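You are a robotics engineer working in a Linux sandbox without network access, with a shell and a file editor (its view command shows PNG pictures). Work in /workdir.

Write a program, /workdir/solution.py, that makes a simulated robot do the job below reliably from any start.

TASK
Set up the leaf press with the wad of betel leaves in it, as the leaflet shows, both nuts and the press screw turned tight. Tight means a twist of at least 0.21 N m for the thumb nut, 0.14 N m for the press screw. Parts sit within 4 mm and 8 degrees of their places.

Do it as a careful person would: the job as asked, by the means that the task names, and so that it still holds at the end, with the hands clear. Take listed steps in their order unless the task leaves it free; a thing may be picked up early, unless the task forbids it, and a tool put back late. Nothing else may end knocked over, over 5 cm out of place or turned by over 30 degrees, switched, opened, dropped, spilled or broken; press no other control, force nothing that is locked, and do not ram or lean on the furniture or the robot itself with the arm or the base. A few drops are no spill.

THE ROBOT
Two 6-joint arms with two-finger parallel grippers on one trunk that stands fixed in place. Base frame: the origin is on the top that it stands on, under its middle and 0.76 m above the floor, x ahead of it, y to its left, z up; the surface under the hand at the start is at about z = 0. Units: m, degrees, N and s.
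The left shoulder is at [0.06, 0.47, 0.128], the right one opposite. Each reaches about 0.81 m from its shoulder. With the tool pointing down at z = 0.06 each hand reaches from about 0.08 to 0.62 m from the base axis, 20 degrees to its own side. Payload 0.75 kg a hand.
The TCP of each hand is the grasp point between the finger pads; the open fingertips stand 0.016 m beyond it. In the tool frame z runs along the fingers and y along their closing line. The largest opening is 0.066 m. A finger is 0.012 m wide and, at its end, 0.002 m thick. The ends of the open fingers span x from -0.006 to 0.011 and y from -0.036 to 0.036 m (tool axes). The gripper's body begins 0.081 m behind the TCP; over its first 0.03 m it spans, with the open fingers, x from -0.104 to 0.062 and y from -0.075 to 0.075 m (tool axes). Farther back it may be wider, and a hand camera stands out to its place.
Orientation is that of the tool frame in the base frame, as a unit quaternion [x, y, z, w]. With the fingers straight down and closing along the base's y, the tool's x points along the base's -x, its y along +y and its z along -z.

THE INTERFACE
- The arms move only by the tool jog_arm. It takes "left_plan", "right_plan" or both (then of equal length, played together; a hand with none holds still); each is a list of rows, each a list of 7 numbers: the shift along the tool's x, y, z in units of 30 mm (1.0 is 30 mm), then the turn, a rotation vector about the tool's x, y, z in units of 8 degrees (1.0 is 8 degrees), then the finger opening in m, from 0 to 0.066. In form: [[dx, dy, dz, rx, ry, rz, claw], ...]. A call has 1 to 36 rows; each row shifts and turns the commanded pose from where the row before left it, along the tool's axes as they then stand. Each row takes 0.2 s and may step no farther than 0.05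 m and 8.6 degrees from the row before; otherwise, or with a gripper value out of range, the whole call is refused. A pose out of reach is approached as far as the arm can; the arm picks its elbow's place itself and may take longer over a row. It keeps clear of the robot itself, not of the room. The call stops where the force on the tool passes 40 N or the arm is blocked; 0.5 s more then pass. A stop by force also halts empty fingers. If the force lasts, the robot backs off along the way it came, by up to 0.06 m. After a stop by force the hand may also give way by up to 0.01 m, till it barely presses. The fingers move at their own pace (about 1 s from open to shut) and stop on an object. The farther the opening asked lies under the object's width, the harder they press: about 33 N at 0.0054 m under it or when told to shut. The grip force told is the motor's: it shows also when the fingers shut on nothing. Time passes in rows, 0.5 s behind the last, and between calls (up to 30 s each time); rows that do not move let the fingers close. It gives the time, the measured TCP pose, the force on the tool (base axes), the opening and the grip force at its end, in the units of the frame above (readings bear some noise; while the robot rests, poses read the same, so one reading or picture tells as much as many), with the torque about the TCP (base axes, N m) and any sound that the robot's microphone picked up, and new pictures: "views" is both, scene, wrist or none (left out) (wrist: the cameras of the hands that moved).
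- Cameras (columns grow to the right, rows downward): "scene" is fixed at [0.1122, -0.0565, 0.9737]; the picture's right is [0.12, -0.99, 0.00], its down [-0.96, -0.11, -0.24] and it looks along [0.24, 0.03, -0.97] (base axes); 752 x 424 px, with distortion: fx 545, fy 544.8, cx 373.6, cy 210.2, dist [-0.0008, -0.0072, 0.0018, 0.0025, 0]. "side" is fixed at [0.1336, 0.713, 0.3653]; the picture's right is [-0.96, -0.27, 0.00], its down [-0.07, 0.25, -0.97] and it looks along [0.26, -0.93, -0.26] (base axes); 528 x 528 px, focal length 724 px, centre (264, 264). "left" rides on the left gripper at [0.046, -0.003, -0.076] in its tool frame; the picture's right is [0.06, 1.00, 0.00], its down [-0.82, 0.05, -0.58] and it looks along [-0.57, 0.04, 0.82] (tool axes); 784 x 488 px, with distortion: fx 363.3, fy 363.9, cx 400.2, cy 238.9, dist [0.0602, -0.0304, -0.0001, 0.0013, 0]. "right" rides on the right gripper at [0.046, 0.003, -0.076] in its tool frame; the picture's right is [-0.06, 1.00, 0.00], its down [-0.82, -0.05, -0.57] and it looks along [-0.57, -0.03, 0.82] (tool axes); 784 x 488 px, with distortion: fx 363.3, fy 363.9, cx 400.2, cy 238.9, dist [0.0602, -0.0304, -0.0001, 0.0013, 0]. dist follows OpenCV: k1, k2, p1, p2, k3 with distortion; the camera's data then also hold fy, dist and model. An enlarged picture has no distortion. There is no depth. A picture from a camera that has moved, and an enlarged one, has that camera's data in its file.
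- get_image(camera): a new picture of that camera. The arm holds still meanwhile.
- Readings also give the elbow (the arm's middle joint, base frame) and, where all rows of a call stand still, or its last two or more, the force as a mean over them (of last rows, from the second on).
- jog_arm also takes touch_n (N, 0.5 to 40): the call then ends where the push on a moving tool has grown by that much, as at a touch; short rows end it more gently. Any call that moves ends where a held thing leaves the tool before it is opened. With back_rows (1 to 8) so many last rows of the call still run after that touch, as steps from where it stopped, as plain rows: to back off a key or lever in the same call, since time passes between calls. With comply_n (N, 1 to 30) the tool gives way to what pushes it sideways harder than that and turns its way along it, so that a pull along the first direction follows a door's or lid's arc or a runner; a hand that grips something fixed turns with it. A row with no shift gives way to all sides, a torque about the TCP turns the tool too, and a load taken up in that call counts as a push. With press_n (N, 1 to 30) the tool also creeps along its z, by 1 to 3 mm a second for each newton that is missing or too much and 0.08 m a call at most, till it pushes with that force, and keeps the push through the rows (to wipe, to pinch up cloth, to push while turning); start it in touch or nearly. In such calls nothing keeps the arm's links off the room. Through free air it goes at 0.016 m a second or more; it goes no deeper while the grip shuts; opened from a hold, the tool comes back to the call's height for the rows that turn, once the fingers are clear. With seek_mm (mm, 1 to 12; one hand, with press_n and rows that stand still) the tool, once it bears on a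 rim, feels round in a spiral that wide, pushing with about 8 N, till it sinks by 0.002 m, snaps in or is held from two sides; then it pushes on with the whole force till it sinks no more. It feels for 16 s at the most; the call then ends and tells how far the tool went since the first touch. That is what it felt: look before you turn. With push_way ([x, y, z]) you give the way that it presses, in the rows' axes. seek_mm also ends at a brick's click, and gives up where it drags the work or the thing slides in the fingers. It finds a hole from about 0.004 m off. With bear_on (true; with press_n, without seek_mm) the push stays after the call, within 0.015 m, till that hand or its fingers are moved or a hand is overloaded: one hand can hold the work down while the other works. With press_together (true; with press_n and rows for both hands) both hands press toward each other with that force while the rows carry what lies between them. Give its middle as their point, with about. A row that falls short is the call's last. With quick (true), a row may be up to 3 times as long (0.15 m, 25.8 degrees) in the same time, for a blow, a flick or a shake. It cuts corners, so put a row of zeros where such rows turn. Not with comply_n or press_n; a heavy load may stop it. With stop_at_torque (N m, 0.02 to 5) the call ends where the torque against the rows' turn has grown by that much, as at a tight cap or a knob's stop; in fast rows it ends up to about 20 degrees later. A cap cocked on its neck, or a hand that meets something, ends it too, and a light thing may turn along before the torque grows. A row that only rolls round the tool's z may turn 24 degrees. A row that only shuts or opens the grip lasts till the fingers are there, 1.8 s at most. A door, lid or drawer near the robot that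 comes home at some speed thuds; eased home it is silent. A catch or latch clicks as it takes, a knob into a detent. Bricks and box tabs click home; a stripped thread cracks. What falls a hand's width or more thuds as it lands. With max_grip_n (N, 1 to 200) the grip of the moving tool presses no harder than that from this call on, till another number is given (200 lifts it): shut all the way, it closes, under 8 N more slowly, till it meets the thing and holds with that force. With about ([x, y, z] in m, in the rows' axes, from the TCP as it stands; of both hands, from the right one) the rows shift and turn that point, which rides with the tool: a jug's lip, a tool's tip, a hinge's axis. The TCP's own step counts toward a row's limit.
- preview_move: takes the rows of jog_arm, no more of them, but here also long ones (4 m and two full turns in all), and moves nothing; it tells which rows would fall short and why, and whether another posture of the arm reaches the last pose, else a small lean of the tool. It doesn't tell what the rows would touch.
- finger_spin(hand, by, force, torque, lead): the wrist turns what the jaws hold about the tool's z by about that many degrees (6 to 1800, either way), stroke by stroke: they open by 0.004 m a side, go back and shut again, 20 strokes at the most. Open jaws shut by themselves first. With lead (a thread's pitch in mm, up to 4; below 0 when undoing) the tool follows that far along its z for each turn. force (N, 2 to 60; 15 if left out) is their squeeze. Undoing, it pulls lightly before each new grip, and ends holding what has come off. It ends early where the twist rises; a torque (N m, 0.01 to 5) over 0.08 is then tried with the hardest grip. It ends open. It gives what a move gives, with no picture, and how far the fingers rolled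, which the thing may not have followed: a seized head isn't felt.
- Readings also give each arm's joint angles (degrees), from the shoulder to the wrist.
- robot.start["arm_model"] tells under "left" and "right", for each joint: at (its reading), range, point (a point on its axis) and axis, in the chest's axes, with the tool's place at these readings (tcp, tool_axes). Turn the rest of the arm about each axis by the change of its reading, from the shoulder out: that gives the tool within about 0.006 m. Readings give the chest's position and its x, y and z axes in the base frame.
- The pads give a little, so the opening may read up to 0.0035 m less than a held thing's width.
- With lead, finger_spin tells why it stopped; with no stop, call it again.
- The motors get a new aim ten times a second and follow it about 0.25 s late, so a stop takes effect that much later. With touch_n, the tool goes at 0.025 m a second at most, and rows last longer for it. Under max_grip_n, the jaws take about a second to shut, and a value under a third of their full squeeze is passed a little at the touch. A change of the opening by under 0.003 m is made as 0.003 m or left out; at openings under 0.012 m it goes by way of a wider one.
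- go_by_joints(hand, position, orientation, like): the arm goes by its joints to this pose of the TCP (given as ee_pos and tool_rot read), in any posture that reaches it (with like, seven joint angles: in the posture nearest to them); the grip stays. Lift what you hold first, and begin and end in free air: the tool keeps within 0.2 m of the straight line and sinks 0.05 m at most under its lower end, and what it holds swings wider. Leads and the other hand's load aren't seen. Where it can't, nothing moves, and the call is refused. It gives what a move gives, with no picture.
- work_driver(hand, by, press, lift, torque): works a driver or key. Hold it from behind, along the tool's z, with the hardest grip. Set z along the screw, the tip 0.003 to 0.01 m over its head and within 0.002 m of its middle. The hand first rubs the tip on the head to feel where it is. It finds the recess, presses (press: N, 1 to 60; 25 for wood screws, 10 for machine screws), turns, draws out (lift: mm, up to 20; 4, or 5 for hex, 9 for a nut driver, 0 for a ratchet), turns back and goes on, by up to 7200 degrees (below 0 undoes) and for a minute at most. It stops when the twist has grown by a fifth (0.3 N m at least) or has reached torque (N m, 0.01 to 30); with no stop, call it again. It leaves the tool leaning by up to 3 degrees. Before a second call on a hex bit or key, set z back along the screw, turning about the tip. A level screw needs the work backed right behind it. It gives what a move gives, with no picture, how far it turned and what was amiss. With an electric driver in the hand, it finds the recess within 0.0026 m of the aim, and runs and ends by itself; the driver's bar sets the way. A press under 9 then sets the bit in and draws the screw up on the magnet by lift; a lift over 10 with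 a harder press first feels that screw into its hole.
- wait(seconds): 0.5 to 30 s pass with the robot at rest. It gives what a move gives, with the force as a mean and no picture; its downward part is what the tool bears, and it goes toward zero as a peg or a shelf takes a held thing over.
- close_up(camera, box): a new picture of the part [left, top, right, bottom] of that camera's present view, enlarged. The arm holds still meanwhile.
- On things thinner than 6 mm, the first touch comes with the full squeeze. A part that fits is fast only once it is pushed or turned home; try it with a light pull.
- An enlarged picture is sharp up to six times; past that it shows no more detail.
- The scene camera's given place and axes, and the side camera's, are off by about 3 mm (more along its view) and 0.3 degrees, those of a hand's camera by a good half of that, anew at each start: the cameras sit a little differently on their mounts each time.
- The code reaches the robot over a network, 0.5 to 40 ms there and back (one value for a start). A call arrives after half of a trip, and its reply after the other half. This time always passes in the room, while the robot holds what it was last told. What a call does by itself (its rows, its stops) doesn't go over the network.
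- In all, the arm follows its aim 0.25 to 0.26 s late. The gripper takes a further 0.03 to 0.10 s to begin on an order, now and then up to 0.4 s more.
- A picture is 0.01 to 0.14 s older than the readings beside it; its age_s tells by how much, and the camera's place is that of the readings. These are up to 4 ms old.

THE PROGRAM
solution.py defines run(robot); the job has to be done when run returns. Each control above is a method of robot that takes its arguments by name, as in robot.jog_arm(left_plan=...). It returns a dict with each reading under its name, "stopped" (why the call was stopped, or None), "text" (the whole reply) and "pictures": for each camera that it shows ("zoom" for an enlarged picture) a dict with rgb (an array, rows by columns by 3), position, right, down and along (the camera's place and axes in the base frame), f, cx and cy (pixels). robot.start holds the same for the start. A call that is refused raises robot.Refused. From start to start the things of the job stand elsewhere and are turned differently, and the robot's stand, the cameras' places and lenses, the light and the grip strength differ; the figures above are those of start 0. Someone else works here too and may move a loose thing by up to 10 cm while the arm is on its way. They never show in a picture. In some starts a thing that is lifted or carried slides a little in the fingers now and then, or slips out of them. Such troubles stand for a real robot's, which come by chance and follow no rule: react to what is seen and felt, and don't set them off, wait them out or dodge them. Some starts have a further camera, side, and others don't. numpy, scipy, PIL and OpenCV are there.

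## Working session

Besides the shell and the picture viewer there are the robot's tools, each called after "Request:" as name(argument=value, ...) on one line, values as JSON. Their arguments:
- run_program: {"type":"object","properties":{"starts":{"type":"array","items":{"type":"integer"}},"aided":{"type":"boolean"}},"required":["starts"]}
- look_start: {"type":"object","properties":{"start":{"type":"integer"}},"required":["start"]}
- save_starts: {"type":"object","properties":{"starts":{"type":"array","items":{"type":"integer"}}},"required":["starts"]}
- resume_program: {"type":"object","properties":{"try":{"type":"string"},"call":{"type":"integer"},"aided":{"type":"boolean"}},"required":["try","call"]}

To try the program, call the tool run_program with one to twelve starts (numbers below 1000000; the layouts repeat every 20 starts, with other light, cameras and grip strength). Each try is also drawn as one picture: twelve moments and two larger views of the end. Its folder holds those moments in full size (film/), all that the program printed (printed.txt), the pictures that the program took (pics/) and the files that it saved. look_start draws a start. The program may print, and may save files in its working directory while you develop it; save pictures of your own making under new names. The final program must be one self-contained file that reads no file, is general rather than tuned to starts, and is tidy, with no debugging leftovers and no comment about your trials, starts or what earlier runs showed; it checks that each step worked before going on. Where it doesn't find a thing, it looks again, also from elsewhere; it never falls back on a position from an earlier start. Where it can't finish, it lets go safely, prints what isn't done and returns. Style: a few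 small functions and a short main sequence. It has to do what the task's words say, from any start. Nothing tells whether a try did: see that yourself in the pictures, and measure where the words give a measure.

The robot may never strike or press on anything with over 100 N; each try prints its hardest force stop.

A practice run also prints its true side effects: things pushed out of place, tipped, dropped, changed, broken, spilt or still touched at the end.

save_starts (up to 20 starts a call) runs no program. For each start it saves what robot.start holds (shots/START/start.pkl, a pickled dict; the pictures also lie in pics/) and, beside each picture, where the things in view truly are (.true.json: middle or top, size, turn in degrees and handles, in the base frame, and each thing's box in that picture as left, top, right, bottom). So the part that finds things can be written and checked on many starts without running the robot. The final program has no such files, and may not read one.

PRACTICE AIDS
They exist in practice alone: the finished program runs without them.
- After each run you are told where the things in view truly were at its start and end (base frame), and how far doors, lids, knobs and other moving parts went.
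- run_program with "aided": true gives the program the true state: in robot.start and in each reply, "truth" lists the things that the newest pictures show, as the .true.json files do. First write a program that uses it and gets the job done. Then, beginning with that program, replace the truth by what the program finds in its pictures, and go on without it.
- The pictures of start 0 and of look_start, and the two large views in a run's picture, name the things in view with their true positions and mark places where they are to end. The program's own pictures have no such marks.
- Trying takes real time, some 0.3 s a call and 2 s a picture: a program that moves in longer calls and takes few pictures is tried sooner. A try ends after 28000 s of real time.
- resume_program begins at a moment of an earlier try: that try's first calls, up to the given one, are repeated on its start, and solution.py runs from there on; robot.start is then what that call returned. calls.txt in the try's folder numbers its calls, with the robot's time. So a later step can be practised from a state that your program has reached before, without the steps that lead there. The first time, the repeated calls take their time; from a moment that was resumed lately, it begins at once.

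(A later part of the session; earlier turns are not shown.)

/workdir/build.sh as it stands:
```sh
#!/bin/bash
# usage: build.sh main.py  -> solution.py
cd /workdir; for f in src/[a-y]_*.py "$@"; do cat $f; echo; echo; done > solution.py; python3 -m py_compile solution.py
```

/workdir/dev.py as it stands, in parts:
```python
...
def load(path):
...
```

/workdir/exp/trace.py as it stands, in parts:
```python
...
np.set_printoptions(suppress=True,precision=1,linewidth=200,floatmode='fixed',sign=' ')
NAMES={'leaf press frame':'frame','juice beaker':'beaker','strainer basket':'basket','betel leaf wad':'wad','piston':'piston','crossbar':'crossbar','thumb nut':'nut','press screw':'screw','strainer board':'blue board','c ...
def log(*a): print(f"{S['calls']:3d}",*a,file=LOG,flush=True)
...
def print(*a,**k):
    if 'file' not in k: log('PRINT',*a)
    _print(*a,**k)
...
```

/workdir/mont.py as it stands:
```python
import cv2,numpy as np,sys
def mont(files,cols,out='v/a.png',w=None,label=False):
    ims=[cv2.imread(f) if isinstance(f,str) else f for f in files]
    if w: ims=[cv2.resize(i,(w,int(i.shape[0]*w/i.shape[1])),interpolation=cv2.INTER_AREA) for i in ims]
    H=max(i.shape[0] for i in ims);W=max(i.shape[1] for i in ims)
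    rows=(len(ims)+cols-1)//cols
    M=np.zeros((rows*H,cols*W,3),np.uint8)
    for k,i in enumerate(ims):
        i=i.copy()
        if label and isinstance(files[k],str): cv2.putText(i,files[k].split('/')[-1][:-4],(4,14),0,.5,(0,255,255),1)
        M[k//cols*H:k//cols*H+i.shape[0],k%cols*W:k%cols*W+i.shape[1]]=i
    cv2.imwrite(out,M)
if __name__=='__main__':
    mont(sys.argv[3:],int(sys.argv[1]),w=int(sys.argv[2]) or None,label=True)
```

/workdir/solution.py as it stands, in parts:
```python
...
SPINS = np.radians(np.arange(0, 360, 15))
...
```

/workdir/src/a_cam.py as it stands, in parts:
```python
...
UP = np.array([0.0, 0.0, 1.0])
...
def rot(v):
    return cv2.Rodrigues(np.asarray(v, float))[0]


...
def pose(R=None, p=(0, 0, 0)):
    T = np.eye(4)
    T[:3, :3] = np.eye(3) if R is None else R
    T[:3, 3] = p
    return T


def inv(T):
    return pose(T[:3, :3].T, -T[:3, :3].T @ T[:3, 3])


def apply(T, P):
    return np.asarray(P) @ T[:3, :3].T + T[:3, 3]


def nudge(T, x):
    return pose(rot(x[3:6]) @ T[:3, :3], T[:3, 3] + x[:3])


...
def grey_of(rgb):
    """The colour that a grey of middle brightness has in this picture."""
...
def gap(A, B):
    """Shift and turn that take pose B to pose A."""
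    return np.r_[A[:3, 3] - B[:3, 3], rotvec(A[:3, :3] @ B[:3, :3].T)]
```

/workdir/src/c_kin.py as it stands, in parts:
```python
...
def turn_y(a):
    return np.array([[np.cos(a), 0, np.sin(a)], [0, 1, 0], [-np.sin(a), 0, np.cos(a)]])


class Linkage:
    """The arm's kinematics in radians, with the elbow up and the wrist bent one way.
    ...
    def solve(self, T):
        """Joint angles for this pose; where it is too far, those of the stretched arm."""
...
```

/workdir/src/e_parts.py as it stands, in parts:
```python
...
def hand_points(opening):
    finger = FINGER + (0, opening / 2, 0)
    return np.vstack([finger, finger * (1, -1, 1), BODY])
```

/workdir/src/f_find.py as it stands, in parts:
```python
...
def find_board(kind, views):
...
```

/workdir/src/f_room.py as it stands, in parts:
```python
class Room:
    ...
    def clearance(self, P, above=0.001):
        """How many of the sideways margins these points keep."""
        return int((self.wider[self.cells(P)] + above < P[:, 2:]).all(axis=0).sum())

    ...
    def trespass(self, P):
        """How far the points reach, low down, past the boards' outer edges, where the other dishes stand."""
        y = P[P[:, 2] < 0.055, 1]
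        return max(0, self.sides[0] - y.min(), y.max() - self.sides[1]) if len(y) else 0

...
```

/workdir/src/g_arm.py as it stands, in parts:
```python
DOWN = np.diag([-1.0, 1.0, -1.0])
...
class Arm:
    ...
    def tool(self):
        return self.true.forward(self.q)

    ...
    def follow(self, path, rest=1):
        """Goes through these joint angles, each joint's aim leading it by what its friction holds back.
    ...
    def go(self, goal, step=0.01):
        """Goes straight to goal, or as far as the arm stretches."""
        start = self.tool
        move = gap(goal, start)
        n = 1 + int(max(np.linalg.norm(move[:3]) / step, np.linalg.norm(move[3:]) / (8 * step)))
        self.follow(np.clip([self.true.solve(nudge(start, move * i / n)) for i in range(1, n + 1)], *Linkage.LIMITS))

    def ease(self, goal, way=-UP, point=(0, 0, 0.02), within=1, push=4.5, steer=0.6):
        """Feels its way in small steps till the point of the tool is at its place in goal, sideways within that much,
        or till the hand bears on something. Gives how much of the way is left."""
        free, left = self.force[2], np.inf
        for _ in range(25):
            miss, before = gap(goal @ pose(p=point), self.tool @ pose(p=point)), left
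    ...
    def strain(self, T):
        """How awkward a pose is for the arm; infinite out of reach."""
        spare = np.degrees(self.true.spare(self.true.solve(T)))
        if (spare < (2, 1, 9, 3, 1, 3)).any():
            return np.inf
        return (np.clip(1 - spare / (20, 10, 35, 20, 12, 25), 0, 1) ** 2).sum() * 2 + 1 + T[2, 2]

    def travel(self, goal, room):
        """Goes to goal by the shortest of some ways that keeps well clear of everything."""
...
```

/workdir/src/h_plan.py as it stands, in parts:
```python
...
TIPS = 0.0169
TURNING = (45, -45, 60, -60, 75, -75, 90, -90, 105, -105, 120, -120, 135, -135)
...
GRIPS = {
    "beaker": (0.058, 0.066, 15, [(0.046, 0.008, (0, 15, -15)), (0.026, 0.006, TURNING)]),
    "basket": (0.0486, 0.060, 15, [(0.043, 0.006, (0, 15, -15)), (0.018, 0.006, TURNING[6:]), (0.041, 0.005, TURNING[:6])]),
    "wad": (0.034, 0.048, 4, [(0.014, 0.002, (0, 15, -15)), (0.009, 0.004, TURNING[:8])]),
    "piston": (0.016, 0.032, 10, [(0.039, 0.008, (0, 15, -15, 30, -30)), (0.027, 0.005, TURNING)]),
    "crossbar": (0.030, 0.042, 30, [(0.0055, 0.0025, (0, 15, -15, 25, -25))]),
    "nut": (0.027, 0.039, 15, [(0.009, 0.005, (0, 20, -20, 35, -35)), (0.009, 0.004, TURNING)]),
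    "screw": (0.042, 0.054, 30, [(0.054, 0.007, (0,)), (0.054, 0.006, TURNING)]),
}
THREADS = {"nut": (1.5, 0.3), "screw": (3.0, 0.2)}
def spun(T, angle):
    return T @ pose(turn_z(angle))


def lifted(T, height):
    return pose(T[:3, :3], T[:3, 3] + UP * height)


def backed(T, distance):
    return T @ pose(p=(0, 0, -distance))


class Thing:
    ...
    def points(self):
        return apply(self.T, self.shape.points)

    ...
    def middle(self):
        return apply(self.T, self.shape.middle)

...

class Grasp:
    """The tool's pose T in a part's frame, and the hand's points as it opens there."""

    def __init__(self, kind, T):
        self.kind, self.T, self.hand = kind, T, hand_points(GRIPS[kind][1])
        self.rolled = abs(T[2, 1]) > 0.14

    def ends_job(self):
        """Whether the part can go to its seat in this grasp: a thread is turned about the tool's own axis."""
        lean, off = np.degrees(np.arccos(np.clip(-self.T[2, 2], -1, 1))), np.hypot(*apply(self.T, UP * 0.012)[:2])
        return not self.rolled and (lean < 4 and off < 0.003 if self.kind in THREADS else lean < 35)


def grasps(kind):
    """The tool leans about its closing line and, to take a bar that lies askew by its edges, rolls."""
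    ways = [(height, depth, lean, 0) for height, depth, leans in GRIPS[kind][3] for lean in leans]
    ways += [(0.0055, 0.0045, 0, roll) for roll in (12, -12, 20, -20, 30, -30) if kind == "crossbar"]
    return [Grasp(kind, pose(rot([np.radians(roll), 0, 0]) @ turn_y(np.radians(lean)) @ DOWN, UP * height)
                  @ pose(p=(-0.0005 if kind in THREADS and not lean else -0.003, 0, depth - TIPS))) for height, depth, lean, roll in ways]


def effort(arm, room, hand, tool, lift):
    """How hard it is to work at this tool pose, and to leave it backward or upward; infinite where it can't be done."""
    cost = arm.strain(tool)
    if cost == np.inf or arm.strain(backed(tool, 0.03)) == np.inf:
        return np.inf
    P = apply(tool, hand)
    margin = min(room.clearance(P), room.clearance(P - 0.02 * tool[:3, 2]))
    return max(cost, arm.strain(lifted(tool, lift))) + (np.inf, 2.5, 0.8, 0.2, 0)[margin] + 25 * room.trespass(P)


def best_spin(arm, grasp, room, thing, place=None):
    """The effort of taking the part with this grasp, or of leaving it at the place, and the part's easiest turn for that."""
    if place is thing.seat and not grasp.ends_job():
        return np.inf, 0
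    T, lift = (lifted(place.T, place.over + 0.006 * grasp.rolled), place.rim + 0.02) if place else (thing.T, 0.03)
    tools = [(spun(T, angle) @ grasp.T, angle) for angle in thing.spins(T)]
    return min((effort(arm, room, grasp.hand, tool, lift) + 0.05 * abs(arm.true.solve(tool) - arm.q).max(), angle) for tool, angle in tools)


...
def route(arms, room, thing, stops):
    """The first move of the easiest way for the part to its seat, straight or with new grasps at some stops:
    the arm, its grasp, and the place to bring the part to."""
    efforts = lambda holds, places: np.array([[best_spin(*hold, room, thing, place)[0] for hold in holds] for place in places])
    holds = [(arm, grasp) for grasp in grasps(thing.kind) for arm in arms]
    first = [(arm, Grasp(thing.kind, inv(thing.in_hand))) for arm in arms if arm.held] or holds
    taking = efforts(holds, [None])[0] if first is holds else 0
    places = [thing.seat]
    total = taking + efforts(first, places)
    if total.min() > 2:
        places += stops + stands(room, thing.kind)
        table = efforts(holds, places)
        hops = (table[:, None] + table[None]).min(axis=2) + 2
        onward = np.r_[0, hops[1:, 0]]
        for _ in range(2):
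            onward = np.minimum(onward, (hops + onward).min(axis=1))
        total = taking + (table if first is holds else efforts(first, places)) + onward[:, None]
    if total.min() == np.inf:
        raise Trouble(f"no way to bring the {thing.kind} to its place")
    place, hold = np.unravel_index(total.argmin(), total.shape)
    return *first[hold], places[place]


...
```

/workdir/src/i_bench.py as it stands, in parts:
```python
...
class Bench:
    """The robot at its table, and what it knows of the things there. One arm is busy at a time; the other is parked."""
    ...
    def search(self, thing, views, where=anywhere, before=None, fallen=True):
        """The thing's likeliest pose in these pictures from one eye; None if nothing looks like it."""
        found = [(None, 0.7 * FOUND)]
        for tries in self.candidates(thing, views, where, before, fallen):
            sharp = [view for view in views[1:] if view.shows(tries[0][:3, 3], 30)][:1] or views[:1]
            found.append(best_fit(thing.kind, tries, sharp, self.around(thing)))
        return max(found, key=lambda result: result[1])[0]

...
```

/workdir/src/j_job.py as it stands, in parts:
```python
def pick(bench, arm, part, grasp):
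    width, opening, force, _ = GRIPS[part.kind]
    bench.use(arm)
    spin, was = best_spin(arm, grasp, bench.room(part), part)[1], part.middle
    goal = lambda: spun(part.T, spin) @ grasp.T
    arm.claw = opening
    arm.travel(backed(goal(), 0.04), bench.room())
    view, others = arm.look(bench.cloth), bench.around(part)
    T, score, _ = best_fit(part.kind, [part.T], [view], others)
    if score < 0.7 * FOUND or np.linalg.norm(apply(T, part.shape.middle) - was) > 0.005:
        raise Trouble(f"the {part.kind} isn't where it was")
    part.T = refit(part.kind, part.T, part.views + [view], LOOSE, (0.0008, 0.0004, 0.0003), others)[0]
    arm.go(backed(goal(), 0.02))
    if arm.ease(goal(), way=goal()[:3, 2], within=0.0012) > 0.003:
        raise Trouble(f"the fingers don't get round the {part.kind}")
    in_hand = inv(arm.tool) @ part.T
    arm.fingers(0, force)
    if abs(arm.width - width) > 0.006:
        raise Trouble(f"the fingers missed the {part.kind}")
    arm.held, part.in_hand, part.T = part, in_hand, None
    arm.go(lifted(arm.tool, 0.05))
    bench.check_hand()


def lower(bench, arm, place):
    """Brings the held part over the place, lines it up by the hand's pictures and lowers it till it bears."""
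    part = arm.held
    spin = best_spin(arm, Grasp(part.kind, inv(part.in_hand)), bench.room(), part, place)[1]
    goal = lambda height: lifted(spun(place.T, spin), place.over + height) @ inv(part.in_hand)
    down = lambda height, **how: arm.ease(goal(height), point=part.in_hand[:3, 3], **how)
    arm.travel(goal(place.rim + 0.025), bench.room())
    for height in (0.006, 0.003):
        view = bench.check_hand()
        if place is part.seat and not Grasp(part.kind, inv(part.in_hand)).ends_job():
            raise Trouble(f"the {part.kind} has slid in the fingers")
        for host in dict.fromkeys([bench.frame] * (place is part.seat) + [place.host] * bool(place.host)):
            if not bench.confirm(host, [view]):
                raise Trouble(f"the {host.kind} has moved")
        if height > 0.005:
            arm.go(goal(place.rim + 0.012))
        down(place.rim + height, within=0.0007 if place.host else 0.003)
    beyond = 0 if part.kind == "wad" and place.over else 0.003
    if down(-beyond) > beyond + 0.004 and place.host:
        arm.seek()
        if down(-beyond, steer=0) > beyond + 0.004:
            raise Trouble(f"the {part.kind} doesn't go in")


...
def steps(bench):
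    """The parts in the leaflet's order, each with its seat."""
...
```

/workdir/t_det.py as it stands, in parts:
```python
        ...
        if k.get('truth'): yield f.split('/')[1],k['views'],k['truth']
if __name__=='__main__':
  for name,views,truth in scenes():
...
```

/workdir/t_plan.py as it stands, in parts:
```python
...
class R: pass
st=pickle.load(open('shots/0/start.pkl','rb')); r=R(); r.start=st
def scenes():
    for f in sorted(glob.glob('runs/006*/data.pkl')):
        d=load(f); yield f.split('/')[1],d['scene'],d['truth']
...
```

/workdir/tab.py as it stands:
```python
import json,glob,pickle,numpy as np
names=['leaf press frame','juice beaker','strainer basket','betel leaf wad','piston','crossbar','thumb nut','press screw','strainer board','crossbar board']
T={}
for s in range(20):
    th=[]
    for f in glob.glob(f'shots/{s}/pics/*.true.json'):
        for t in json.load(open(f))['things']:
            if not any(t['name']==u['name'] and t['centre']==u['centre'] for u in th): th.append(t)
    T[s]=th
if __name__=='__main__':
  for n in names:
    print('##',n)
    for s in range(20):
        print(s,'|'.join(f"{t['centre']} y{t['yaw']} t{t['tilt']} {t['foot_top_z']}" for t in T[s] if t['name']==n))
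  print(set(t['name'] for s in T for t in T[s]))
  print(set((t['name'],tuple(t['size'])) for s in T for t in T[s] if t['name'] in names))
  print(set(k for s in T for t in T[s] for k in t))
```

```bash
cd /workdir && cat > t_why.py <<'EOF'
from dev import *
class R: pass
st=pickle.load(open('shots/0/start.pkl','rb')); r=R(); r.start=st
def scenes():
    for f in sorted(glob.glob('runs/006*/data.pkl')):
        if any(a in f for a in sys.argv[1:]):
            d=load(f); yield f.split('/')[1],d['scene'],d['truth']
def setup(name,views):
    B=Bench(r); parts=steps(B); B.scene=views
    c=f'/tmp/poses_{name}.pkl'
    if os.path.exists(c):
        for t,T in zip(B.boards+[B.frame]+B.parts,pickle.load(open(c,'rb'))): t.T=T
        return B,parts
    w=grey_of(views[0].rgb)
    for v in views: v.white=w; v.slopes=v.greens=None
    for b in B.boards: b.T=find_board(b.kind,views[1:])
    B.frame.T=B.search(B.frame,views)
    on_board = lambda P: np.any([(abs(apply(inv(board.T), P)[..., :2]) < (0.19, 0.082)).all(axis=-1) for board in B.boards], axis=0)
    for p in B.parts: p.T=B.search(p,views,on_board,fallen=False)
    pickle.dump([t.T for t in B.boards+[B.frame]+B.parts],open(c,'wb'))
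    return B,parts
if __name__=='__main__':
  for name,views,truth in scenes():
    B,parts=setup(name,views); print(name)
    for p in parts:
        if p.kind in('crossbar','nut','screw'):
            room=B.room(p); print(p.kind,p.T[:3,3]*1000,'tilt',np.degrees(np.arccos(p.T[2,2])).round(), 'low',p.points[:,2].min()*1000,'seat',p.seat.T[:3,3]*1000)
            for arm in B.arms:
                print('  ',arm.side,' '.join(f"{np.degrees(np.arccos(-g.T[2,2])):.0f}:{best_spin(arm,g,room,p)[0]:.1f}/{best_spin(arm,g,room,p,p.seat)[0]:.1f}".replace('inf','-') for g in grasps(p.kind)))
        p.T=p.seat.T; p.seated=True
EOF
./py t_why.py start21 start23 start24
```

```text
006_start21
crossbar [ 239.51 -130.73    6.74] tilt 9.0 low 2.1795572135330796 seat [ 240.83   61.01  116.97]
   left 0:-/0.1 15:-/0.1 15:-/0.1 25:-/0.2 25:-/0.2 12:-/- 12:-/- 20:-/- 20:-/- 30:-/- 30:-/-
   right 0:-/- 15:-/- 15:-/0.1 25:-/1.5 25:-/0.1 12:-/- 12:-/- 20:-/- 20:-/- 30:-/- 30:-/-
nut [ 337.40 -168.31    4.44] tilt 12.0 low 2.737787203525858 seat [234.11  -0.63 127.97]
   left 0:-/0.0 20:-/- 20:-/- 35:-/- 35:-/- 45:-/- 45:-/- 60:-/- 60:-/- 75:-/- 75:-/- 90:-/- 90:-/- 105:-/- 105:-/- 120:-/- 120:-/- 135:-/- 135:-/-
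   right 0:-/0.0 20:-/- 20:-/- 35:-/- 35:-/- 45:-/- 45:-/- 60:-/- 60:-/- 75:-/- 75:-/- 90:-/- 90:-/- 105:-/- 105:-/- 120:-/- 120:-/- 135:-/- 135:-/-
nut [393.42 -70.01   9.68] tilt 40.0 low 4.508312399099386 seat [ 247.55  122.64  127.97]
   left 0:0.3/0.0 20:0.2/- 20:0.1/- 35:0.4/- 35:0.2/- 45:-/- 45:1.0/- 60:-/- 60:-/- 75:-/- 75:-/- 90:-/- 90:-/- 105:-/- 105:-/- 120:-/- 120:-/- 135:-/- 135:-/-
   right 0:-/- 20:0.5/- 20:0.3/- 35:0.1/- 35:0.1/- 45:0.1/- 45:0.1/- 60:0.1/- 60:0.1/- 75:0.9/- 75:0.3/- 90:-/- 90:0.8/- 105:-/- 105:-/- 120:-/- 120:-/- 135:-/- 135:-/-
screw [ 320.52 -109.34   21.61] tilt 84.0 low 5.8876787274266364 seat [ 240.83   61.01  106.97]
   left 0:-/0.0 45:-/- 45:-/- 60:-/- 60:-/- 75:0.3/- 75:-/- 90:-/- 90:-/- 105:-/- 105:-/- 120:-/- 120:-/- 135:-/- 135:-/-
   right 0:-/- 45:-/- 45:-/- 60:-/- 60:-/- 75:0.3/- 75:-/- 90:0.1/- 90:0.1/- 105:0.1/- 105:0.2/- 120:0.2/- 120:0.3/- 135:1.8/- 135:0.5/-
006_start23
crossbar [ 238.31 -215.21   12.57] tilt 5.0 low 10.210330889404132 seat [304.84  -1.95 116.98]
   left 0:-/0.4 15:-/0.3 15:-/0.1 25:-/0.2 25:-/0.2 12:-/- 12:-/- 20:-/- 20:-/- 30:-/- 30:-/-
   right 0:0.0/0.2 15:0.1/0.1 15:0.1/0.1 25:0.1/0.2 25:0.2/0.2 12:0.2/- 12:0.3/- 20:-/- 20:-/- 30:-/- 30:-/-
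nut [ 264.15 -125.91    5.54] tilt 12.0 low 3.882518877108726 seat [307.28 -63.90 127.98]
   left 0:-/- 20:0.4/- 20:0.5/- 35:0.6/- 35:0.5/- 45:0.9/- 45:0.8/- 60:-/- 60:-/- 75:-/- 75:-/- 90:-/- 90:-/- 105:-/- 105:-/- 120:-/- 120:-/- 135:-/- 135:-/-
   right 0:-/0.0 20:0.3/- 20:0.1/- 35:0.1/- 35:0.2/- 45:0.3/- 45:0.3/- 60:2.9/- 60:1.3/- 75:-/- 75:-/- 90:-/- 90:-/- 105:-/- 105:-/- 120:-/- 120:-/- 135:-/- 135:-/-
nut [ 441.11 -181.51    5.09] tilt 2.0 low 4.834484705326052 seat [ 302.39   60.00  127.98]
   left 0:-/0.0 20:-/- 20:-/- 35:-/- 35:-/- 45:-/- 45:-/- 60:-/- 60:-/- 75:-/- 75:-/- 90:-/- 90:-/- 105:-/- 105:-/- 120:-/- 120:-/- 135:-/- 135:-/-
   right 0:-/- 20:-/- 20:-/- 35:-/- 35:-/- 45:-/- 45:-/- 60:-/- 60:-/- 75:-/- 75:-/- 90:-/- 90:-/- 105:-/- 105:-/- 120:-/- 120:-/- 135:-/- 135:-/-
screw [ 335.75 -117.73   29.84] tilt 90.0 low 9.054414631074797 seat [304.84  -1.95 106.98]
   left 0:-/- 45:-/- 45:-/- 60:-/- 60:-/- 75:-/- 75:-/- 90:-/- 90:-/- 105:-/- 105:-/- 120:-/- 120:-/- 135:-/- 135:-/-
   right 0:-/- 45:0.6/- 45:2.2/- 60:0.3/- 60:0.2/- 75:0.2/- 75:0.1/- 90:0.1/- 90:0.1/- 105:-/- 105:0.9/- 120:-/- 120:-/- 135:-/- 135:-/-
006_start24
crossbar [ 196.22 -298.87    9.62] tilt 37.0 low -1.5833594948648535 seat [263.27 -42.07 116.96]
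   left 0:-/- 15:-/- 15:-/0.1 25:-/- 25:-/0.1 12:-/- 12:-/- 20:-/- 20:-/- 30:-/- 30:-/-
   right 0:-/0.1 15:-/0.1 15:-/0.1 25:-/0.2 25:-/0.2 12:-/- 12:-/- 20:-/- 20:-/- 30:-/- 30:-/-
nut [ 134.70 -202.47    5.48] tilt 14.0 low 3.5932561682596056 seat [293.14 -96.40 127.96]
   left 0:-/- 20:-/- 20:-/- 35:0.2/- 35:0.2/- 45:0.4/- 45:0.3/- 60:-/- 60:-/- 75:-/- 75:-/- 90:-/- 90:-/- 105:-/- 105:-/- 120:-/- 120:-/- 135:-/- 135:-/-
   right 0:0.1/0.0 20:0.1/- 20:0.2/- 35:0.2/- 35:0.3/- 45:0.2/- 45:0.4/- 60:-/- 60:1.2/- 75:-/- 75:-/- 90:-/- 90:-/- 105:-/- 105:-/- 120:-/- 120:-/- 135:-/- 135:-/-
nut [ 301.95 -228.63    5.20] tilt 5.0 low 4.520982676217101 seat [ 233.41   12.27  127.96]
   left 0:-/0.0 20:-/- 20:-/- 35:-/- 35:-/- 45:-/- 45:-/- 60:-/- 60:-/- 75:-/- 75:-/- 90:-/- 90:-/- 105:-/- 105:-/- 120:-/- 120:-/- 135:-/- 135:-/-
   right 0:-/0.0 20:-/- 20:-/- 35:-/- 35:-/- 45:-/- 45:-/- 60:-/- 60:-/- 75:-/- 75:-/- 90:-/- 90:-/- 105:-/- 105:-/- 120:-/- 120:-/- 135:-/- 135:-/-
screw [ 357.55 -269.45   23.63] tilt 90.0 low 3.008256891241866 seat [263.27 -42.07 106.96]
   left 0:-/- 45:-/- 45:-/- 60:-/- 60:-/- 75:-/- 75:-/- 90:-/- 90:-/- 105:-/- 105:-/- 120:-/- 120:-/- 135:-/- 135:-/-
   right 0:-/0.0 45:-/- 45:-/- 60:1.2/- 60:-/- 75:0.8/- 75:-/- 90:0.6/- 90:0.5/- 105:0.6/- 105:0.5/- 120:1.4/- 120:0.8/- 135:-/- 135:-/-
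```

```bash
cd /workdir && cat > t_why2.py <<'EOF'
from t_why import *
for name,views,truth in scenes():
    B,parts=setup(name,views); print(name,B.sleeve.T[:3,3]*1000,np.degrees(np.arctan2(B.sleeve.T[1,0],B.sleeve.T[0,0])))
    for p in parts[:-1]: p.T=p.seat.T
    p=parts[-1]; room=B.room(p)
    for arm in B.arms:
        print('  ',arm.side,' '.join(f"{np.degrees(np.arctan2(-g.T[0,2],-g.T[2,2])):.0f}:{best_spin(arm,g,room,p)[0]:.1f}/{best_spin(arm,g,room,p,B.sleeve)[0]:.1f}".replace('inf','-') for g in grasps(p.kind)))
    arm=B.arms[1]
    for g in grasps('screw')[1:7]:
        out=[]
        for a in SPINS:
            T=spun(B.sleeve.T,a)@g.T
            out.append(('R' if arm.strain(T)==np.inf else 'r' if arm.strain(lifted(T,.044))==np.inf else '.')+str(room.clearance(apply(T,g.hand))))
        print(f"{np.degrees(np.arctan2(-g.T[0,2],-g.T[2,2])):4.0f}",' '.join(out))
EOF
./py t_why2.py start21 start23 start24
```

```text
006_start21 [ 371.70 -127.40    9.96] -1.0802999652367264
   left -0:-/- 45:-/0.4 -45:-/0.3 60:-/0.6 -60:-/0.6 75:0.3/- -75:-/0.9 90:-/- -90:-/1.2 105:-/- -105:-/- 120:-/- -120:-/- 135:-/- -135:-/-
   right -0:-/0.0 45:-/0.3 -45:-/0.3 60:-/0.6 -60:-/0.6 75:0.3/- -75:-/0.8 90:0.1/- -90:0.1/6.0 105:0.1/- -105:0.2/- 120:0.2/- -120:0.3/- 135:1.8/- -135:0.5/-
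  45 r0 R0 R0 R2 R4 R4 R4 .4 .0 .0 .0 .4 .4 .4 .4 R4 R4 .4 .4 .4 .4 .3 .0 .0
 -45 .4 .4 .4 R4 R4 .4 .4 .4 .4 .4 .4 .4 r4 R4 R4 R4 R4 R4 R4 .4 .4 .4 .4 .4
  60 R0 R0 R0 R0 R2 R4 R4 R4 .0 .0 .0 .4 .4 .4 .4 R4 .4 .4 .4 .4 .3 .0 .0 .0
 -60 .4 .4 .4 R4 .4 .4 .4 .4 .4 .4 .0 .0 R0 R0 R0 R3 R4 R4 R4 R4 .0 .0 .0 .4
  75 R0 R0 R0 R0 R0 R0 R0 R0 .0 .0 .0 .0 .0 .0 .0 R0 .0 .0 .0 .0 .0 .0 .0 R0
 -75 .4 .4 .4 R4 R4 .4 .4 .4 .2 .0 .0 R0 R0 R0 R0 R0 R0 R4 R4 R3 .0 .0 .0 .4
006_start23 [ 382.09 -186.56    9.97] -0.2304019764268806
   left -0:-/- 45:-/- -45:-/- 60:-/- -60:-/- 75:-/- -75:-/- 90:-/- -90:-/- 105:-/- -105:-/- 120:-/- -120:-/- 135:-/- -135:-/-
   right -0:-/0.0 45:0.6/0.3 -45:2.2/0.4 60:0.3/0.6 -60:0.2/0.6 75:0.2/- -75:0.1/1.0 90:0.1/- -90:0.1/6.0 105:-/- -105:0.9/- 120:-/- -120:-/- 135:-/- -135:-/-
  45 .0 r0 R0 R4 R4 r3 .0 .0 .0 .0 .2 .2 .4 .4 R4 R4 .4 .4 .4 .4 .4 .4 .0 .0
 -45 .4 .4 R4 R4 .4 .4 .4 .4 .4 .4 .4 .4 .4 r4 R4 R4 R4 r3 .2 .0 .0 .1 .3 .3
  60 R0 R0 R0 R0 R4 R3 R0 .0 .0 .0 .0 .0 .4 .4 .4 R4 .4 .4 .4 .4 .4 .0 .0 .0
 -60 .4 .4 .4 R4 .4 .4 .4 .4 .4 .4 .0 .0 R0 R0 R0 R4 R4 R3 R0 .0 .0 .0 .0 .1
  75 R0 R0 R0 R0 R0 R0 R0 r0 .0 .0 .0 .0 .0 .0 .0 R0 .0 .0 .0 .0 .0 .0 .0 R0
 -75 .4 .4 R4 R4 R4 .4 .4 .4 .4 .0 .0 R0 R0 R0 R0 R0 R3 R3 R0 r0 .0 .0 .0 .0
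006_start24 [ 376.88 -241.00    9.98] -0.10802008693211076
   left -0:-/- 45:-/- -45:-/- 60:-/- -60:-/- 75:-/- -75:-/- 90:-/- -90:-/- 105:-/- -105:-/- 120:-/- -120:-/- 135:-/- -135:-/-
   right -0:-/0.0 45:-/0.3 -45:-/0.4 60:1.2/0.6 -60:-/0.6 75:0.8/- -75:-/1.1 90:0.6/- -90:0.5/6.3 105:0.6/- -105:0.5/- 120:1.4/- -120:0.8/- 135:-/- -135:-/-
  45 .0 .0 r0 r3 .4 .4 .4 .0 .0 .0 .4 .4 .4 .4 R4 R4 .4 .4 .4 .4 .4 .3 .0 .0
 -45 .4 .4 R4 R4 .4 .4 .4 .4 .4 .4 .4 .4 .4 .4 R4 R4 .4 .4 .4 .4 .4 .4 .4 .4
  60 R0 R0 R0 R0 R3 R4 .3 .0 .0 .0 .2 .4 .4 .4 .4 .4 .4 .4 .4 .4 .3 .0 .0 .0
 -60 .4 .4 R4 .4 .4 .4 .4 .4 .4 .3 .0 .0 R0 R0 R0 R3 R4 R4 .3 .0 .0 .0 .3 .4
  75 R0 R0 R0 R0 R0 R0 R0 .0 .0 .0 .0 .0 .0 .0 R0 .0 .0 .0 .0 .0 .0 .0 .0 R0
 -75 .4 R4 R4 R4 R4 .4 .4 .4 .1 .0 .0 R0 R0 R0 R0 R0 R0 R4 R2 .0 .0 .0 .1 .4
```

```bash
cd /workdir && cat > t_reach2.py <<'EOF'
from dev import *
import tab
class R: pass
for s in range(20):
    st=pickle.load(open(f'shots/{s}/start.pkl','rb'))
    chest=pose(np.array(st["chest axes"],float).T,st["chest position"])
    sh=[apply(chest,st['arm_model'][k]['point'][1]) for k in('left','right')]
    f=[t for t in tab.T[s] if t['name']=='leaf press frame'][0]; c=np.array(f['centre']); a=np.radians(f['yaw'])
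    d=[np.linalg.norm((c-p)[:2]) for p in sh]
    posts=[c[:2]+k*.062*np.array([np.cos(a),np.sin(a)]) for k in(1,-1)]
    top=lambda d:np.sqrt(.6058**2-d*d)-.1997+sh[0][2]
    print(s,(c[:2]*1000).round(),round(f['yaw']),'sh',sh[0],'dist',[round(v*1000) for v in d],'max TCP z',round(top(min(d))*1000),'posts',[round(1000*top(min(np.linalg.norm(q-p[:2]) for p in sh))) for q in posts])
print(st['arm_model']['right']['range'])
EOF
./py t_reach2.py
```

```text
0 [325.00 -35.00] -57 sh [ 0.06  0.47  0.13] dist [570, 509] max TCP z 257 posts [291, 257]
1 [ 248.00   55.00] -96 sh [ 0.06  0.47  0.13] dist [456, 558] max TCP z 327 posts [274, 380]
2 [342.00 -62.00] -102 sh [ 0.06  0.47  0.13] dist [602, 496] max TCP z 276 posts [345, 174]
3 [301.00  -4.00] -87 sh [ 0.06  0.47  0.13] dist [532, 525] max TCP z 231 posts [308, 304]
4 [265.00 -39.00] -61 sh [ 0.06  0.47  0.13] dist [548, 477] max TCP z 301 posts [340, 289]
5 [ 287.00   10.00] -64 sh [ 0.06  0.47  0.13] dist [513, 531] max TCP z 251 posts [278, 333]
6 [ 299.00   63.00] -82 sh [ 0.06  0.47  0.13] dist [472, 584] max TCP z 308 posts [223, 370]
7 [290.00 -15.00] -73 sh [ 0.06  0.47  0.13] dist [537, 510] max TCP z 256 posts [314, 304]
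8 [ 290.00    0.00] -76 sh [ 0.06  0.47  0.13] dist [523, 523] max TCP z 234 posts [301, 319]
9 [ 259.00 -100.00] -106 sh [ 0.06  0.47  0.13] dist [604, 420] max TCP z 365 posts [416, 297]
10 [ 355.00   48.00] -113 sh [ 0.06  0.47  0.13] dist [515, 596] max TCP z 247 posts [213, 291]
11 [ 350.00   33.00] -88 sh [ 0.06  0.47  0.13] dist [524, 581] max TCP z 231 posts [223, 307]
12 [ 325.00   62.00] -89 sh [ 0.06  0.47  0.13] dist [487, 594] max TCP z 289 posts [203, 350]
13 [277.00 -48.00] -97 sh [ 0.06  0.47  0.13] dist [561, 475] max TCP z 305 posts [368, 258]
14 [ 277.00   15.00] -95 sh [ 0.06  0.47  0.13] dist [504, 531] max TCP z 264 posts [306, 332]
15 [ 289.00   22.00] -99 sh [ 0.06  0.47  0.13] dist [503, 543] max TCP z 266 posts [293, 329]
16 [ 301.00 -105.00] -99 sh [ 0.06  0.47  0.13] dist [624, 437] max TCP z 348 posts [399, 279]
17 [296.00 -51.00] -112 sh [ 0.06  0.47  0.13] dist [572, 481] max TCP z 297 posts [365, 220]
18 [ 248.00   52.00] -85 sh [ 0.06  0.47  0.13] dist [458, 555] max TCP z 325 posts [272, 383]
19 [250.00 -59.00] 80 sh [ 0.06  0.47  0.13] dist [562, 453] max TCP z 331 posts [257, 389]
[[-175.0, 175.0], [-104.0, 70.0], [0.0, 0.0], [2.0, 178.0], [-175.0, 175.0], [-105.0, 126.0], [-175.0, 175.0]]
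```

```bash
cd /workdir && python3 - <<'EOF'
s=open('src/h_plan.py').read()
s=s.replace('''    "crossbar": (0.030, 0.042, 30, [(0.0055, 0.0025, (0, 15, -15, 25, -25))]),
    "nut": (0.027, 0.039, 15, [(0.009, 0.005, (0, 20, -20, 35, -35)), (0.009, 0.004, TURNING)]),
    "screw": (0.042, 0.054, 30, [(0.054, 0.007, (0,)), (0.054, 0.006, TURNING)]),''','''    "crossbar": (0.030, 0.042, 30, [(0.0055, 0.0025, (0, 15, -15, 25, -25))]),
    "nut": (0.027, 0.039, 15, [(0.009, 0.005, (0, 20, -20, 35, -35)), (0.009, 0.004, TURNING)]),
    "screw": (0.042, 0.054, 30, [(0.054, 0.016, (0,)), (0.054, 0.006, TURNING)]),''')
a=s.index('class Grasp:'); b=s.index('def best_spin')
s=s[:a]+'''class Grasp:
    """The tool's pose T in a part's frame, the hand's points as it opens there, and what speaks against this grasp."""

    def __init__(self, kind, T, cost=0):
        self.kind, self.T, self.cost, self.hand = kind, T, cost, hand_points(GRIPS[kind][1])
        self.rolled = abs(T[2, 1]) > 0.14

    def ends_job(self):
        """Whether the part can go to its seat in this grasp: a thread is turned about the tool's own axis."""
        lean, off = np.degrees(np.arccos(np.clip(-self.T[2, 2], -1, 1))), np.hypot(*apply(self.T, UP * 0.012)[:2])
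        return not self.rolled and (lean < 4 and off < 0.003 if self.kind in THREADS else lean < 35)


def grasps(kind):
    """The tool leans about its closing line and, to take a bar that lies askew by its edges, rolls.
    Low parts may be taken less deep, and the bar off its middle."""
    ways = [(0, height, depth, lean, 0) for height, depth, leans in GRIPS[kind][3] for lean in leans]
    if kind == "crossbar":
        ways += [(0, 0.0055, 0.0045, 0, roll) for roll in (12, -12, 20, -20, 30, -30)]
        ways = [(x, *way[1:]) for way in ways for x in (0, 0.02, -0.02)]
    return [Grasp(kind, pose(rot([np.radians(roll), 0, 0]) @ turn_y(np.radians(lean)) @ DOWN, (x, 0, height))
                  @ pose(p=(-0.0005 if kind in THREADS and not lean else -0.003, 0, depth - less - TIPS)), 40 * abs(x) + 400 * less)
            for x, height, depth, lean, roll in ways for less in (0, 0.0025)[:1 + (kind in ("crossbar", "nut"))]]


def effort(arm, room, hand, tool, lift):
    """How hard it is to work at this tool pose, and to leave it backward or upward; infinite where it can't be done."""
    cost = arm.strain(tool)
    if cost == np.inf or arm.strain(backed(tool, 0.015)) == np.inf:
        return np.inf
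    P = apply(tool, hand)
    margin = min(room.clearance(P), room.clearance(P - 0.02 * tool[:3, 2]))
    return max(cost, arm.strain(lifted(tool, lift))) + (np.inf, 2.5, 0.8, 0.2, 0)[margin] + 25 * room.trespass(P)


'''+s[b:]
s=s.replace('place.rim + 0.02) if place else (thing.T, 0.03)','place.rim + 0.012) if place else (thing.T, 0.03)')
s=s.replace('taking = efforts(holds, [None])[0] if first is holds else 0','costs = np.array([grasp.cost for _, grasp in holds])\n    taking = efforts(holds, [None])[0] + costs if first is holds else 0')
s=s.replace('hops = (table[:, None] + table[None]).min(axis=2) + 2','hops = (table[:, None] + table[None] + costs).min(axis=2) + 2')
open('src/h_plan.py','w').write(s)

s=open('src/g_arm.py').read()
s=s.replace('''        start = self.tool
        move = gap(goal, start)
        n = 1 + int(max(np.linalg.norm(move[:3]) / step, np.linalg.norm(move[3:]) / (8 * step)))
        self.follow(np.clip([self.true.solve(nudge(start, move * i / n)) for i in range(1, n + 1)], *Linkage.LIMITS))
''','''        start = self.tool
        move = gap(self.toward(start, goal), start)
        n = 1 + int(max(np.linalg.norm(move[:3]) / step, np.linalg.norm(move[3:]) / (8 * step)))
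        self.follow(np.clip([self.true.solve(nudge(start, move * i / n)) for i in range(1, n + 1)], *Linkage.LIMITS))

    def toward(self, start, goal):
        """The last pose on the line from start to goal that the arm reaches."""
        line = (nudge(start, gap(goal, start) * share) for share in np.linspace(1, 0, 11))
        return next((T for T in line if self.strain(T) < np.inf), start)
''')
s=s.replace('if (spare < (2, 1, 9, 3, 1, 3)).any():','if (spare < (2, 1, 4, 3, 1, 3)).any():')
open('src/g_arm.py','w').write(s)
s=open('src/j_job.py').read()
s=s.replace('arm.travel(backed(goal(), 0.04), bench.room())','arm.travel(arm.toward(goal(), backed(goal(), 0.04)), bench.room())')
s=s.replace('arm.travel(goal(place.rim + 0.025), bench.room())','arm.travel(arm.toward(goal(place.rim), goal(place.rim + 0.025)), bench.room())')
s=s.replace('arm.go(goal(place.rim + 0.012))','arm.go(goal(place.rim + 0.011))')
open('src/j_job.py','w').write(s)
EOF
cat > t_plan.py <<'EOF'
from t_why import *
for name,views,truth in scenes():
    B,parts=setup(name,views); print(name)
    for p in parts:
        if p.T is None: print('  ',p.kind,'not found'); p.T=p.seat.T; continue
        p.T=lifted(p.T,.002)
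    for p in parts:
        t0=time.time(); out=[]
        try:
            for i in range(4):
                arm,g,pl=route(B.arms,B.room(p),p,[B.sleeve]*(p.kind=='screw'))
                room=B.room(p)
                out.append(f"{arm.side[0]} l{np.degrees(np.arccos(-g.T[2,2])):.0f} c{g.cost:.1f} {best_spin(arm,g,room,p)[0]:.1f}+{best_spin(arm,g,room,p,pl)[0]:.1f} "+('SEAT' if pl is p.seat else 'sleeve' if pl.host else str((pl.T[:2,3]*1000).round().astype(int))+f't{np.degrees(np.arccos(pl.T[2,2])):.0f}'))
                p.T=pl.T
                if pl is p.seat: break
        except Trouble as e: out.append(str(e))
        p.T=p.seat.T; p.seated=True
        if len(out)>1 or 'no way' in out[0] or p.kind=='crossbar': print('  ',p.kind,' | '.join(out),round(time.time()-t0,1))
EOF
./build.sh exp/trace.py && (./py t_plan.py start21 start23 start24 start25 start27 start28 > /tmp/plan.txt 2>&1; cat /tmp/plan.txt)
```

```text
006_start21
   crossbar r l15 c1.8 0.1+0.1 SEAT 1.7
   screw no way to bring the screw to its place 0.7
006_start23
   crossbar r l15 c0.0 0.1+0.1 SEAT 0.2
   nut r l20 c0.0 0.1+0.1 [ 145   86]t0 | r l0 c0.0 0.0+0.0 SEAT 6.8
   nut r l0 c0.0 0.0+0.0 [145  -4]t0 | l l0 c0.0 0.0+0.0 SEAT 6.5
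   screw r l60 c0.0 0.2+0.6 sleeve | r l0 c0.0 0.0+0.4 SEAT 1.1
006_start24
   crossbar r l12 c0.0 2.5+0.1 [ 385 -104]t0 | r l0 c0.0 0.0+0.1 SEAT 2.1
   screw r l60 c0.0 1.2+0.6 sleeve | r l0 c0.0 0.0+0.0 SEAT 1.0
006_start25
   crossbar r l15 c0.0 0.1+0.1 SEAT 0.2
   nut r l0 c1.0 0.0+0.0 [175 -75]t0 | l l0 c0.0 0.0+0.0 SEAT 6.7
   screw r l60 c0.0 0.4+0.6 sleeve | r l0 c0.0 0.0+0.6 SEAT 1.1
006_start27
   crossbar r l15 c1.0 2.8+0.1 SEAT 1.7
   nut no way to bring the nut to its place 5.7
   screw r l60 c0.0 0.9+0.6 sleeve | r l0 c0.0 0.0+0.0 SEAT 1.1
006_start28
   crossbar no way to bring the crossbar to its place 1.6
   nut r l0 c0.0 0.1+0.0 [145  -3]t0 | l l0 c0.0 0.0+0.0 SEAT 6.5
   screw no way to bring the screw to its place 0.7
```

Request:
run_program(starts=[25,21,24], aided=true)

```text
start 25: the program ran to its end; ended at 629 s after 478 calls; force stops 0; side effects: none; picture: runs/018_start25/film.png
truly, at the start (base frame, m): leaf press frame middle [0.287, 0.01, 0.072], turned -64.0 degrees; juice beaker middle [0.132, 0.206, 0.032], turned -82.0 degrees; strainer basket middle [0.28, 0.2, 0.033], turned -90.0 degrees; betel leaf wad middle [0.211, 0.195, 0.017], turned -138.0 degrees; piston middle [0.44, 0.164, 0.03], turned -1.0 degrees; crossbar middle [0.236, -0.205, 0.025], turned -5.0 degrees; thumb nut middle [0.196, -0.143, 0.015], turned -95.0 degrees; thumb nut middle [0.312, -0.139, 0.015], turned 158.0 degrees; press screw middle [0.427, -0.166, 0.029], turned 20.0 degrees; crossbar board middle [0.308, -0.183, 0.017], turned -95.0 degrees; strainer board middle [0.305, 0.2, 0.004], turned -90.0 degrees; steel cup of fennel seeds middle [0.33, -0.3, 0.02], turned -90.0 degrees; steel cup of rock sugar middle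 [0.42, -0.305, 0.02], turned -90.0 degrees; leaflet middle [0.593, -0.03, 0.133], turned -90.0 degrees; fresh betel leaf middle [0.347, 0.366, 0.005], its own corners [[0.309, 0.405, 0.005], [0.295, 0.356, 0.006], [0.352, 0.34, 0.005], [0.366, 0.387, 0.004]], 100% lying open; steel cup of cardamom pods middle [0.365, -0.385, 0.02], turned -90.0 degrees
truly, at the end (base frame, m): leaf press frame middle [0.287, 0.01, 0.072], turned -64.0 degrees; juice beaker middle [0.286, 0.009, 0.042], turned -77.0 degrees; strainer basket middle [0.285, 0.008, 0.063], turned -160.0 degrees; betel leaf wad middle [0.288, 0.014, 0.058], turned 156.0 degrees; piston middle [0.391, 0.108, 0.022], turned 48.0 degrees; crossbar middle [0.236, -0.205, 0.025], turned -5.0 degrees; thumb nut middle [0.196, -0.143, 0.015], turned -95.0 degrees; thumb nut middle [0.312, -0.139, 0.015], turned 158.0 degrees; press screw middle [0.427, -0.166, 0.029], turned 20.0 degrees; strainer board middle [0.305, 0.2, 0.004], turned -90.0 degrees; leaflet middle [0.593, -0.03, 0.133], turned -90.0 degrees; fresh betel leaf middle [0.347, 0.366, 0.005], its own corners [[0.309, 0.405, 0.005], [0.295, 0.356, 0.006], [0.352, 0.34, 0.005], [0.366, 0.387, 0.004]], 100% lying open; side plate middle [0.26, -0.585, 0.01], turned -90.0 degrees; steel cup of cardamom pods middle [0.365, -0.385, 0.02], turned -90.0 degrees; folded betel leaf piece middle [0.633, 0.262, 0.011], its own corners [[0.626, 0.249, 0.011], [0.626, 0.25, 0.014], [0.646, 0.274, 0.017], [0.649, 0.274, 0.016]], 52% lying open; glass bowl middle [0.638, 0.262, 0.027], turned 0.0 degrees
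Trying again: the piston doesn't go in.
Trying again: the piston doesn't go in.
Stopped: the piston can't be brought to its seat. Not done: piston, crossbar, nut, nut, screw

start 21: the program ran to its end; ended at 954 s after 529 calls; force stops 0; side effects: none; picture: runs/018_start21/film.png
truly, at the start (base frame, m): leaf press frame middle [0.248, 0.055, 0.072], turned -96.0 degrees; juice beaker middle [0.17, 0.271, 0.034], turned -171.0 degrees; strainer basket middle [0.265, 0.208, 0.033], turned -23.0 degrees; betel leaf wad middle [0.355, 0.25, 0.017], turned -90.0 degrees; piston middle [0.44, 0.214, 0.03], turned -7.0 degrees; crossbar middle [0.248, -0.137, 0.015], turned 95.0 degrees; thumb nut middle [0.346, -0.171, 0.015], turned 7.0 degrees; thumb nut middle [0.401, -0.073, 0.01], turned -13.0 degrees; press screw middle [0.318, -0.087, 0.02], turned -78.0 degrees; strainer board middle [0.305, 0.25, 0.004], turned -90.0 degrees; crossbar board middle [0.305, -0.132, 0.017], turned -91.0 degrees; fresh betel leaf middle [0.347, 0.416, 0.005], its own corners [[0.309, 0.455, 0.005], [0.295, 0.406, 0.006], [0.352, 0.39, 0.005], [0.366, 0.437, 0.004]], 100% lying open; steel cup of fennel seeds middle [0.33, -0.25, 0.02], turned -90.0 degrees; fresh betel leaf middle [0.271, 0.455, 0.005], its own corners [[0.247, 0.398, 0.004], [0.305, 0.404, 0.005], [0.275, 0.52, 0.004], [0.271, 0.52, 0.004]], 100% lying open; steel thali middle [0.32, 0.46, 0.012], turned -90.0 degrees; steel cup of rock sugar middle [0.42, -0.255, 0.02], turned -90.0 degrees
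truly, at the end (base frame, m): leaf press frame middle [0.248, 0.055, 0.072], turned -96.0 degrees; juice beaker middle [0.248, 0.056, 0.042], turned -124.0 degrees; strainer basket middle [0.248, 0.056, 0.063], turned -24.0 degrees; betel leaf wad middle [0.248, 0.056, 0.051], turned -118.0 degrees; piston middle [0.249, 0.056, 0.082], turned -28.0 degrees; crossbar middle [0.248, 0.056, 0.124], turned -97.0 degrees; thumb nut middle [0.241, -0.007, 0.141], turned 104.0 degrees; thumb nut middle [0.401, -0.073, 0.01], turned -13.0 degrees; press screw middle [0.318, -0.087, 0.02], turned -79.0 degrees; crossbar board middle [0.304, -0.132, 0.017], turned -91.0 degrees; steel cup of fennel seeds middle [0.33, -0.25, 0.02], turned -90.0 degrees; fresh betel leaf middle [0.271, 0.455, 0.005], its own corners [[0.247, 0.398, 0.004], [0.305, 0.404, 0.005], [0.275, 0.52, 0.004], [0.271, 0.52, 0.004]], 100% lying open; steel thali middle [0.32, 0.46, 0.012], turned -90.0 degrees; fresh betel leaf middle [0.349, 0.494, 0.005], its own corners [[0.291, 0.511, 0.004], [0.306, 0.452, 0.006], [0.362, 0.462, 0.005], [0.345, 0.529, 0.004]], 100% lying open; fresh betel leaf middle [0.347, 0.416, 0.005], its own corners [[0.309, 0.455, 0.005], [0.295, 0.406, 0.006], [0.352, 0.39, 0.005], [0.366, 0.437, 0.004]], 100% lying open; steel cup of rock sugar middle [0.42, -0.255, 0.02], turned -90.0 degrees
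Trying again: the nut isn't where it was.
Trying again: the nut isn't where it was.
Trying again: the nut isn't where it was.
Trying again: the nut left the fingers.
Trying again: the nut isn't where it was.
Trying again: no way to bring the nut to its place.
Trying again: no way to bring the nut to its place.
Trying again: no way to bring the nut to its place.
Stopped: the nut can't be brought to its seat. Not done: nut, nut, screw

start 24: the program ran to its end; ended at 1802 s after 773 calls; force stops 0; side effects: none; picture: runs/018_start24/film.png
truly, at the start (base frame, m): leaf press frame middle [0.265, -0.039, 0.072], turned -61.0 degrees; juice beaker middle [0.173, 0.106, 0.034], turned 91.0 degrees; strainer basket middle [0.258, 0.142, 0.033], turned 53.0 degrees; betel leaf wad middle [0.35, 0.109, 0.017], turned -96.0 degrees; piston middle [0.418, 0.175, 0.03], turned 8.0 degrees; crossbar middle [0.199, -0.301, 0.015], turned 179.0 degrees; thumb nut middle [0.136, -0.2, 0.008], turned 75.0 degrees; thumb nut middle [0.303, -0.227, 0.015], turned -19.0 degrees; press screw middle [0.389, -0.273, 0.029], turned -103.0 degrees; strainer board middle [0.305, 0.15, 0.004], turned -90.0 degrees; crossbar board middle [0.305, -0.238, 0.017], turned -90.0 degrees; steel cup of fennel seeds middle [0.33, -0.35, 0.02], turned -90.0 degrees; fresh betel leaf middle [0.347, 0.316, 0.005], its own corners [[0.309, 0.355, 0.005], [0.295, 0.306, 0.006], [0.352, 0.29, 0.005], [0.366, 0.337, 0.004]], 100% lying open; steel cup of rock sugar middle [0.42, -0.355, 0.02], turned -90.0 degrees; fresh betel leaf middle [0.271, 0.355, 0.005], its own corners [[0.247, 0.298, 0.004], [0.305, 0.304, 0.005], [0.275, 0.42, 0.004], [0.271, 0.42, 0.004]],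 100% lying open; steel thali middle [0.32, 0.36, 0.012], turned -90.0 degrees
truly, at the end (base frame, m): leaf press frame middle [0.264, -0.039, 0.072], turned -62.0 degrees; juice beaker middle [0.265, -0.04, 0.042], turned 137.0 degrees; strainer basket middle [0.265, -0.039, 0.063], turned 71.0 degrees; betel leaf wad middle [0.268, -0.038, 0.059], turned -155.0 degrees; piston middle [0.418, 0.175, 0.03], turned 8.0 degrees; crossbar middle [0.199, -0.301, 0.015], turned 179.0 degrees; thumb nut middle [0.136, -0.2, 0.008], turned 75.0 degrees; thumb nut middle [0.303, -0.227, 0.015], turned -19.0 degrees; press screw middle [0.389, -0.273, 0.029], turned -103.0 degrees; strainer board middle [0.305, 0.15, 0.004], turned -90.0 degrees; fresh betel leaf middle [0.347, 0.316, 0.005], its own corners [[0.309, 0.355, 0.005], [0.295, 0.306, 0.006], [0.352, 0.29, 0.005], [0.366, 0.337, 0.004]], 100% lying open; fresh betel leaf middle [0.271, 0.355, 0.005], its own corners [[0.247, 0.298, 0.004], [0.305, 0.304, 0.005], [0.275, 0.42, 0.004], [0.271, 0.42, 0.004]], 100% lying open; steel thali middle [0.32, 0.36, 0.012], turned -90.0 degrees; fresh betel leaf middle [0.349, 0.394, 0.005], its own corners [[0.291, 0.411, 0.004], [0.306, 0.352, 0.006], [0.362, 0.362, 0.005], [0.345, 0.429, 0.004]], 100% lying open; steel cup of cardamom pods middle [0.365, -0.435, 0.02], turned -90.0 degrees; steel cup of fennel seeds middle [0.33, -0.35, 0.02], turned -90.0 degrees
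Trying again: the wad left the fingers.
Trying again: the wad isn't to be found.
Trying again: the wad isn't to be found.
Trying again: the wad isn't to be found.
Trying again: the wad isn't to be found.
Trying again: the wad isn't to be found.
Trying again: the wad isn't to be found.
Trying again: the wad isn't to be found.
Trying again: the wad isn't to be found.
Trying again: the wad isn't to be found.
Trying again: the wad isn't to be found.
Trying again: the wad isn't to be found.
Stopped: the wad can't be brought to its seat. Not done: wad, piston, crossbar, nut, nut, screw
```

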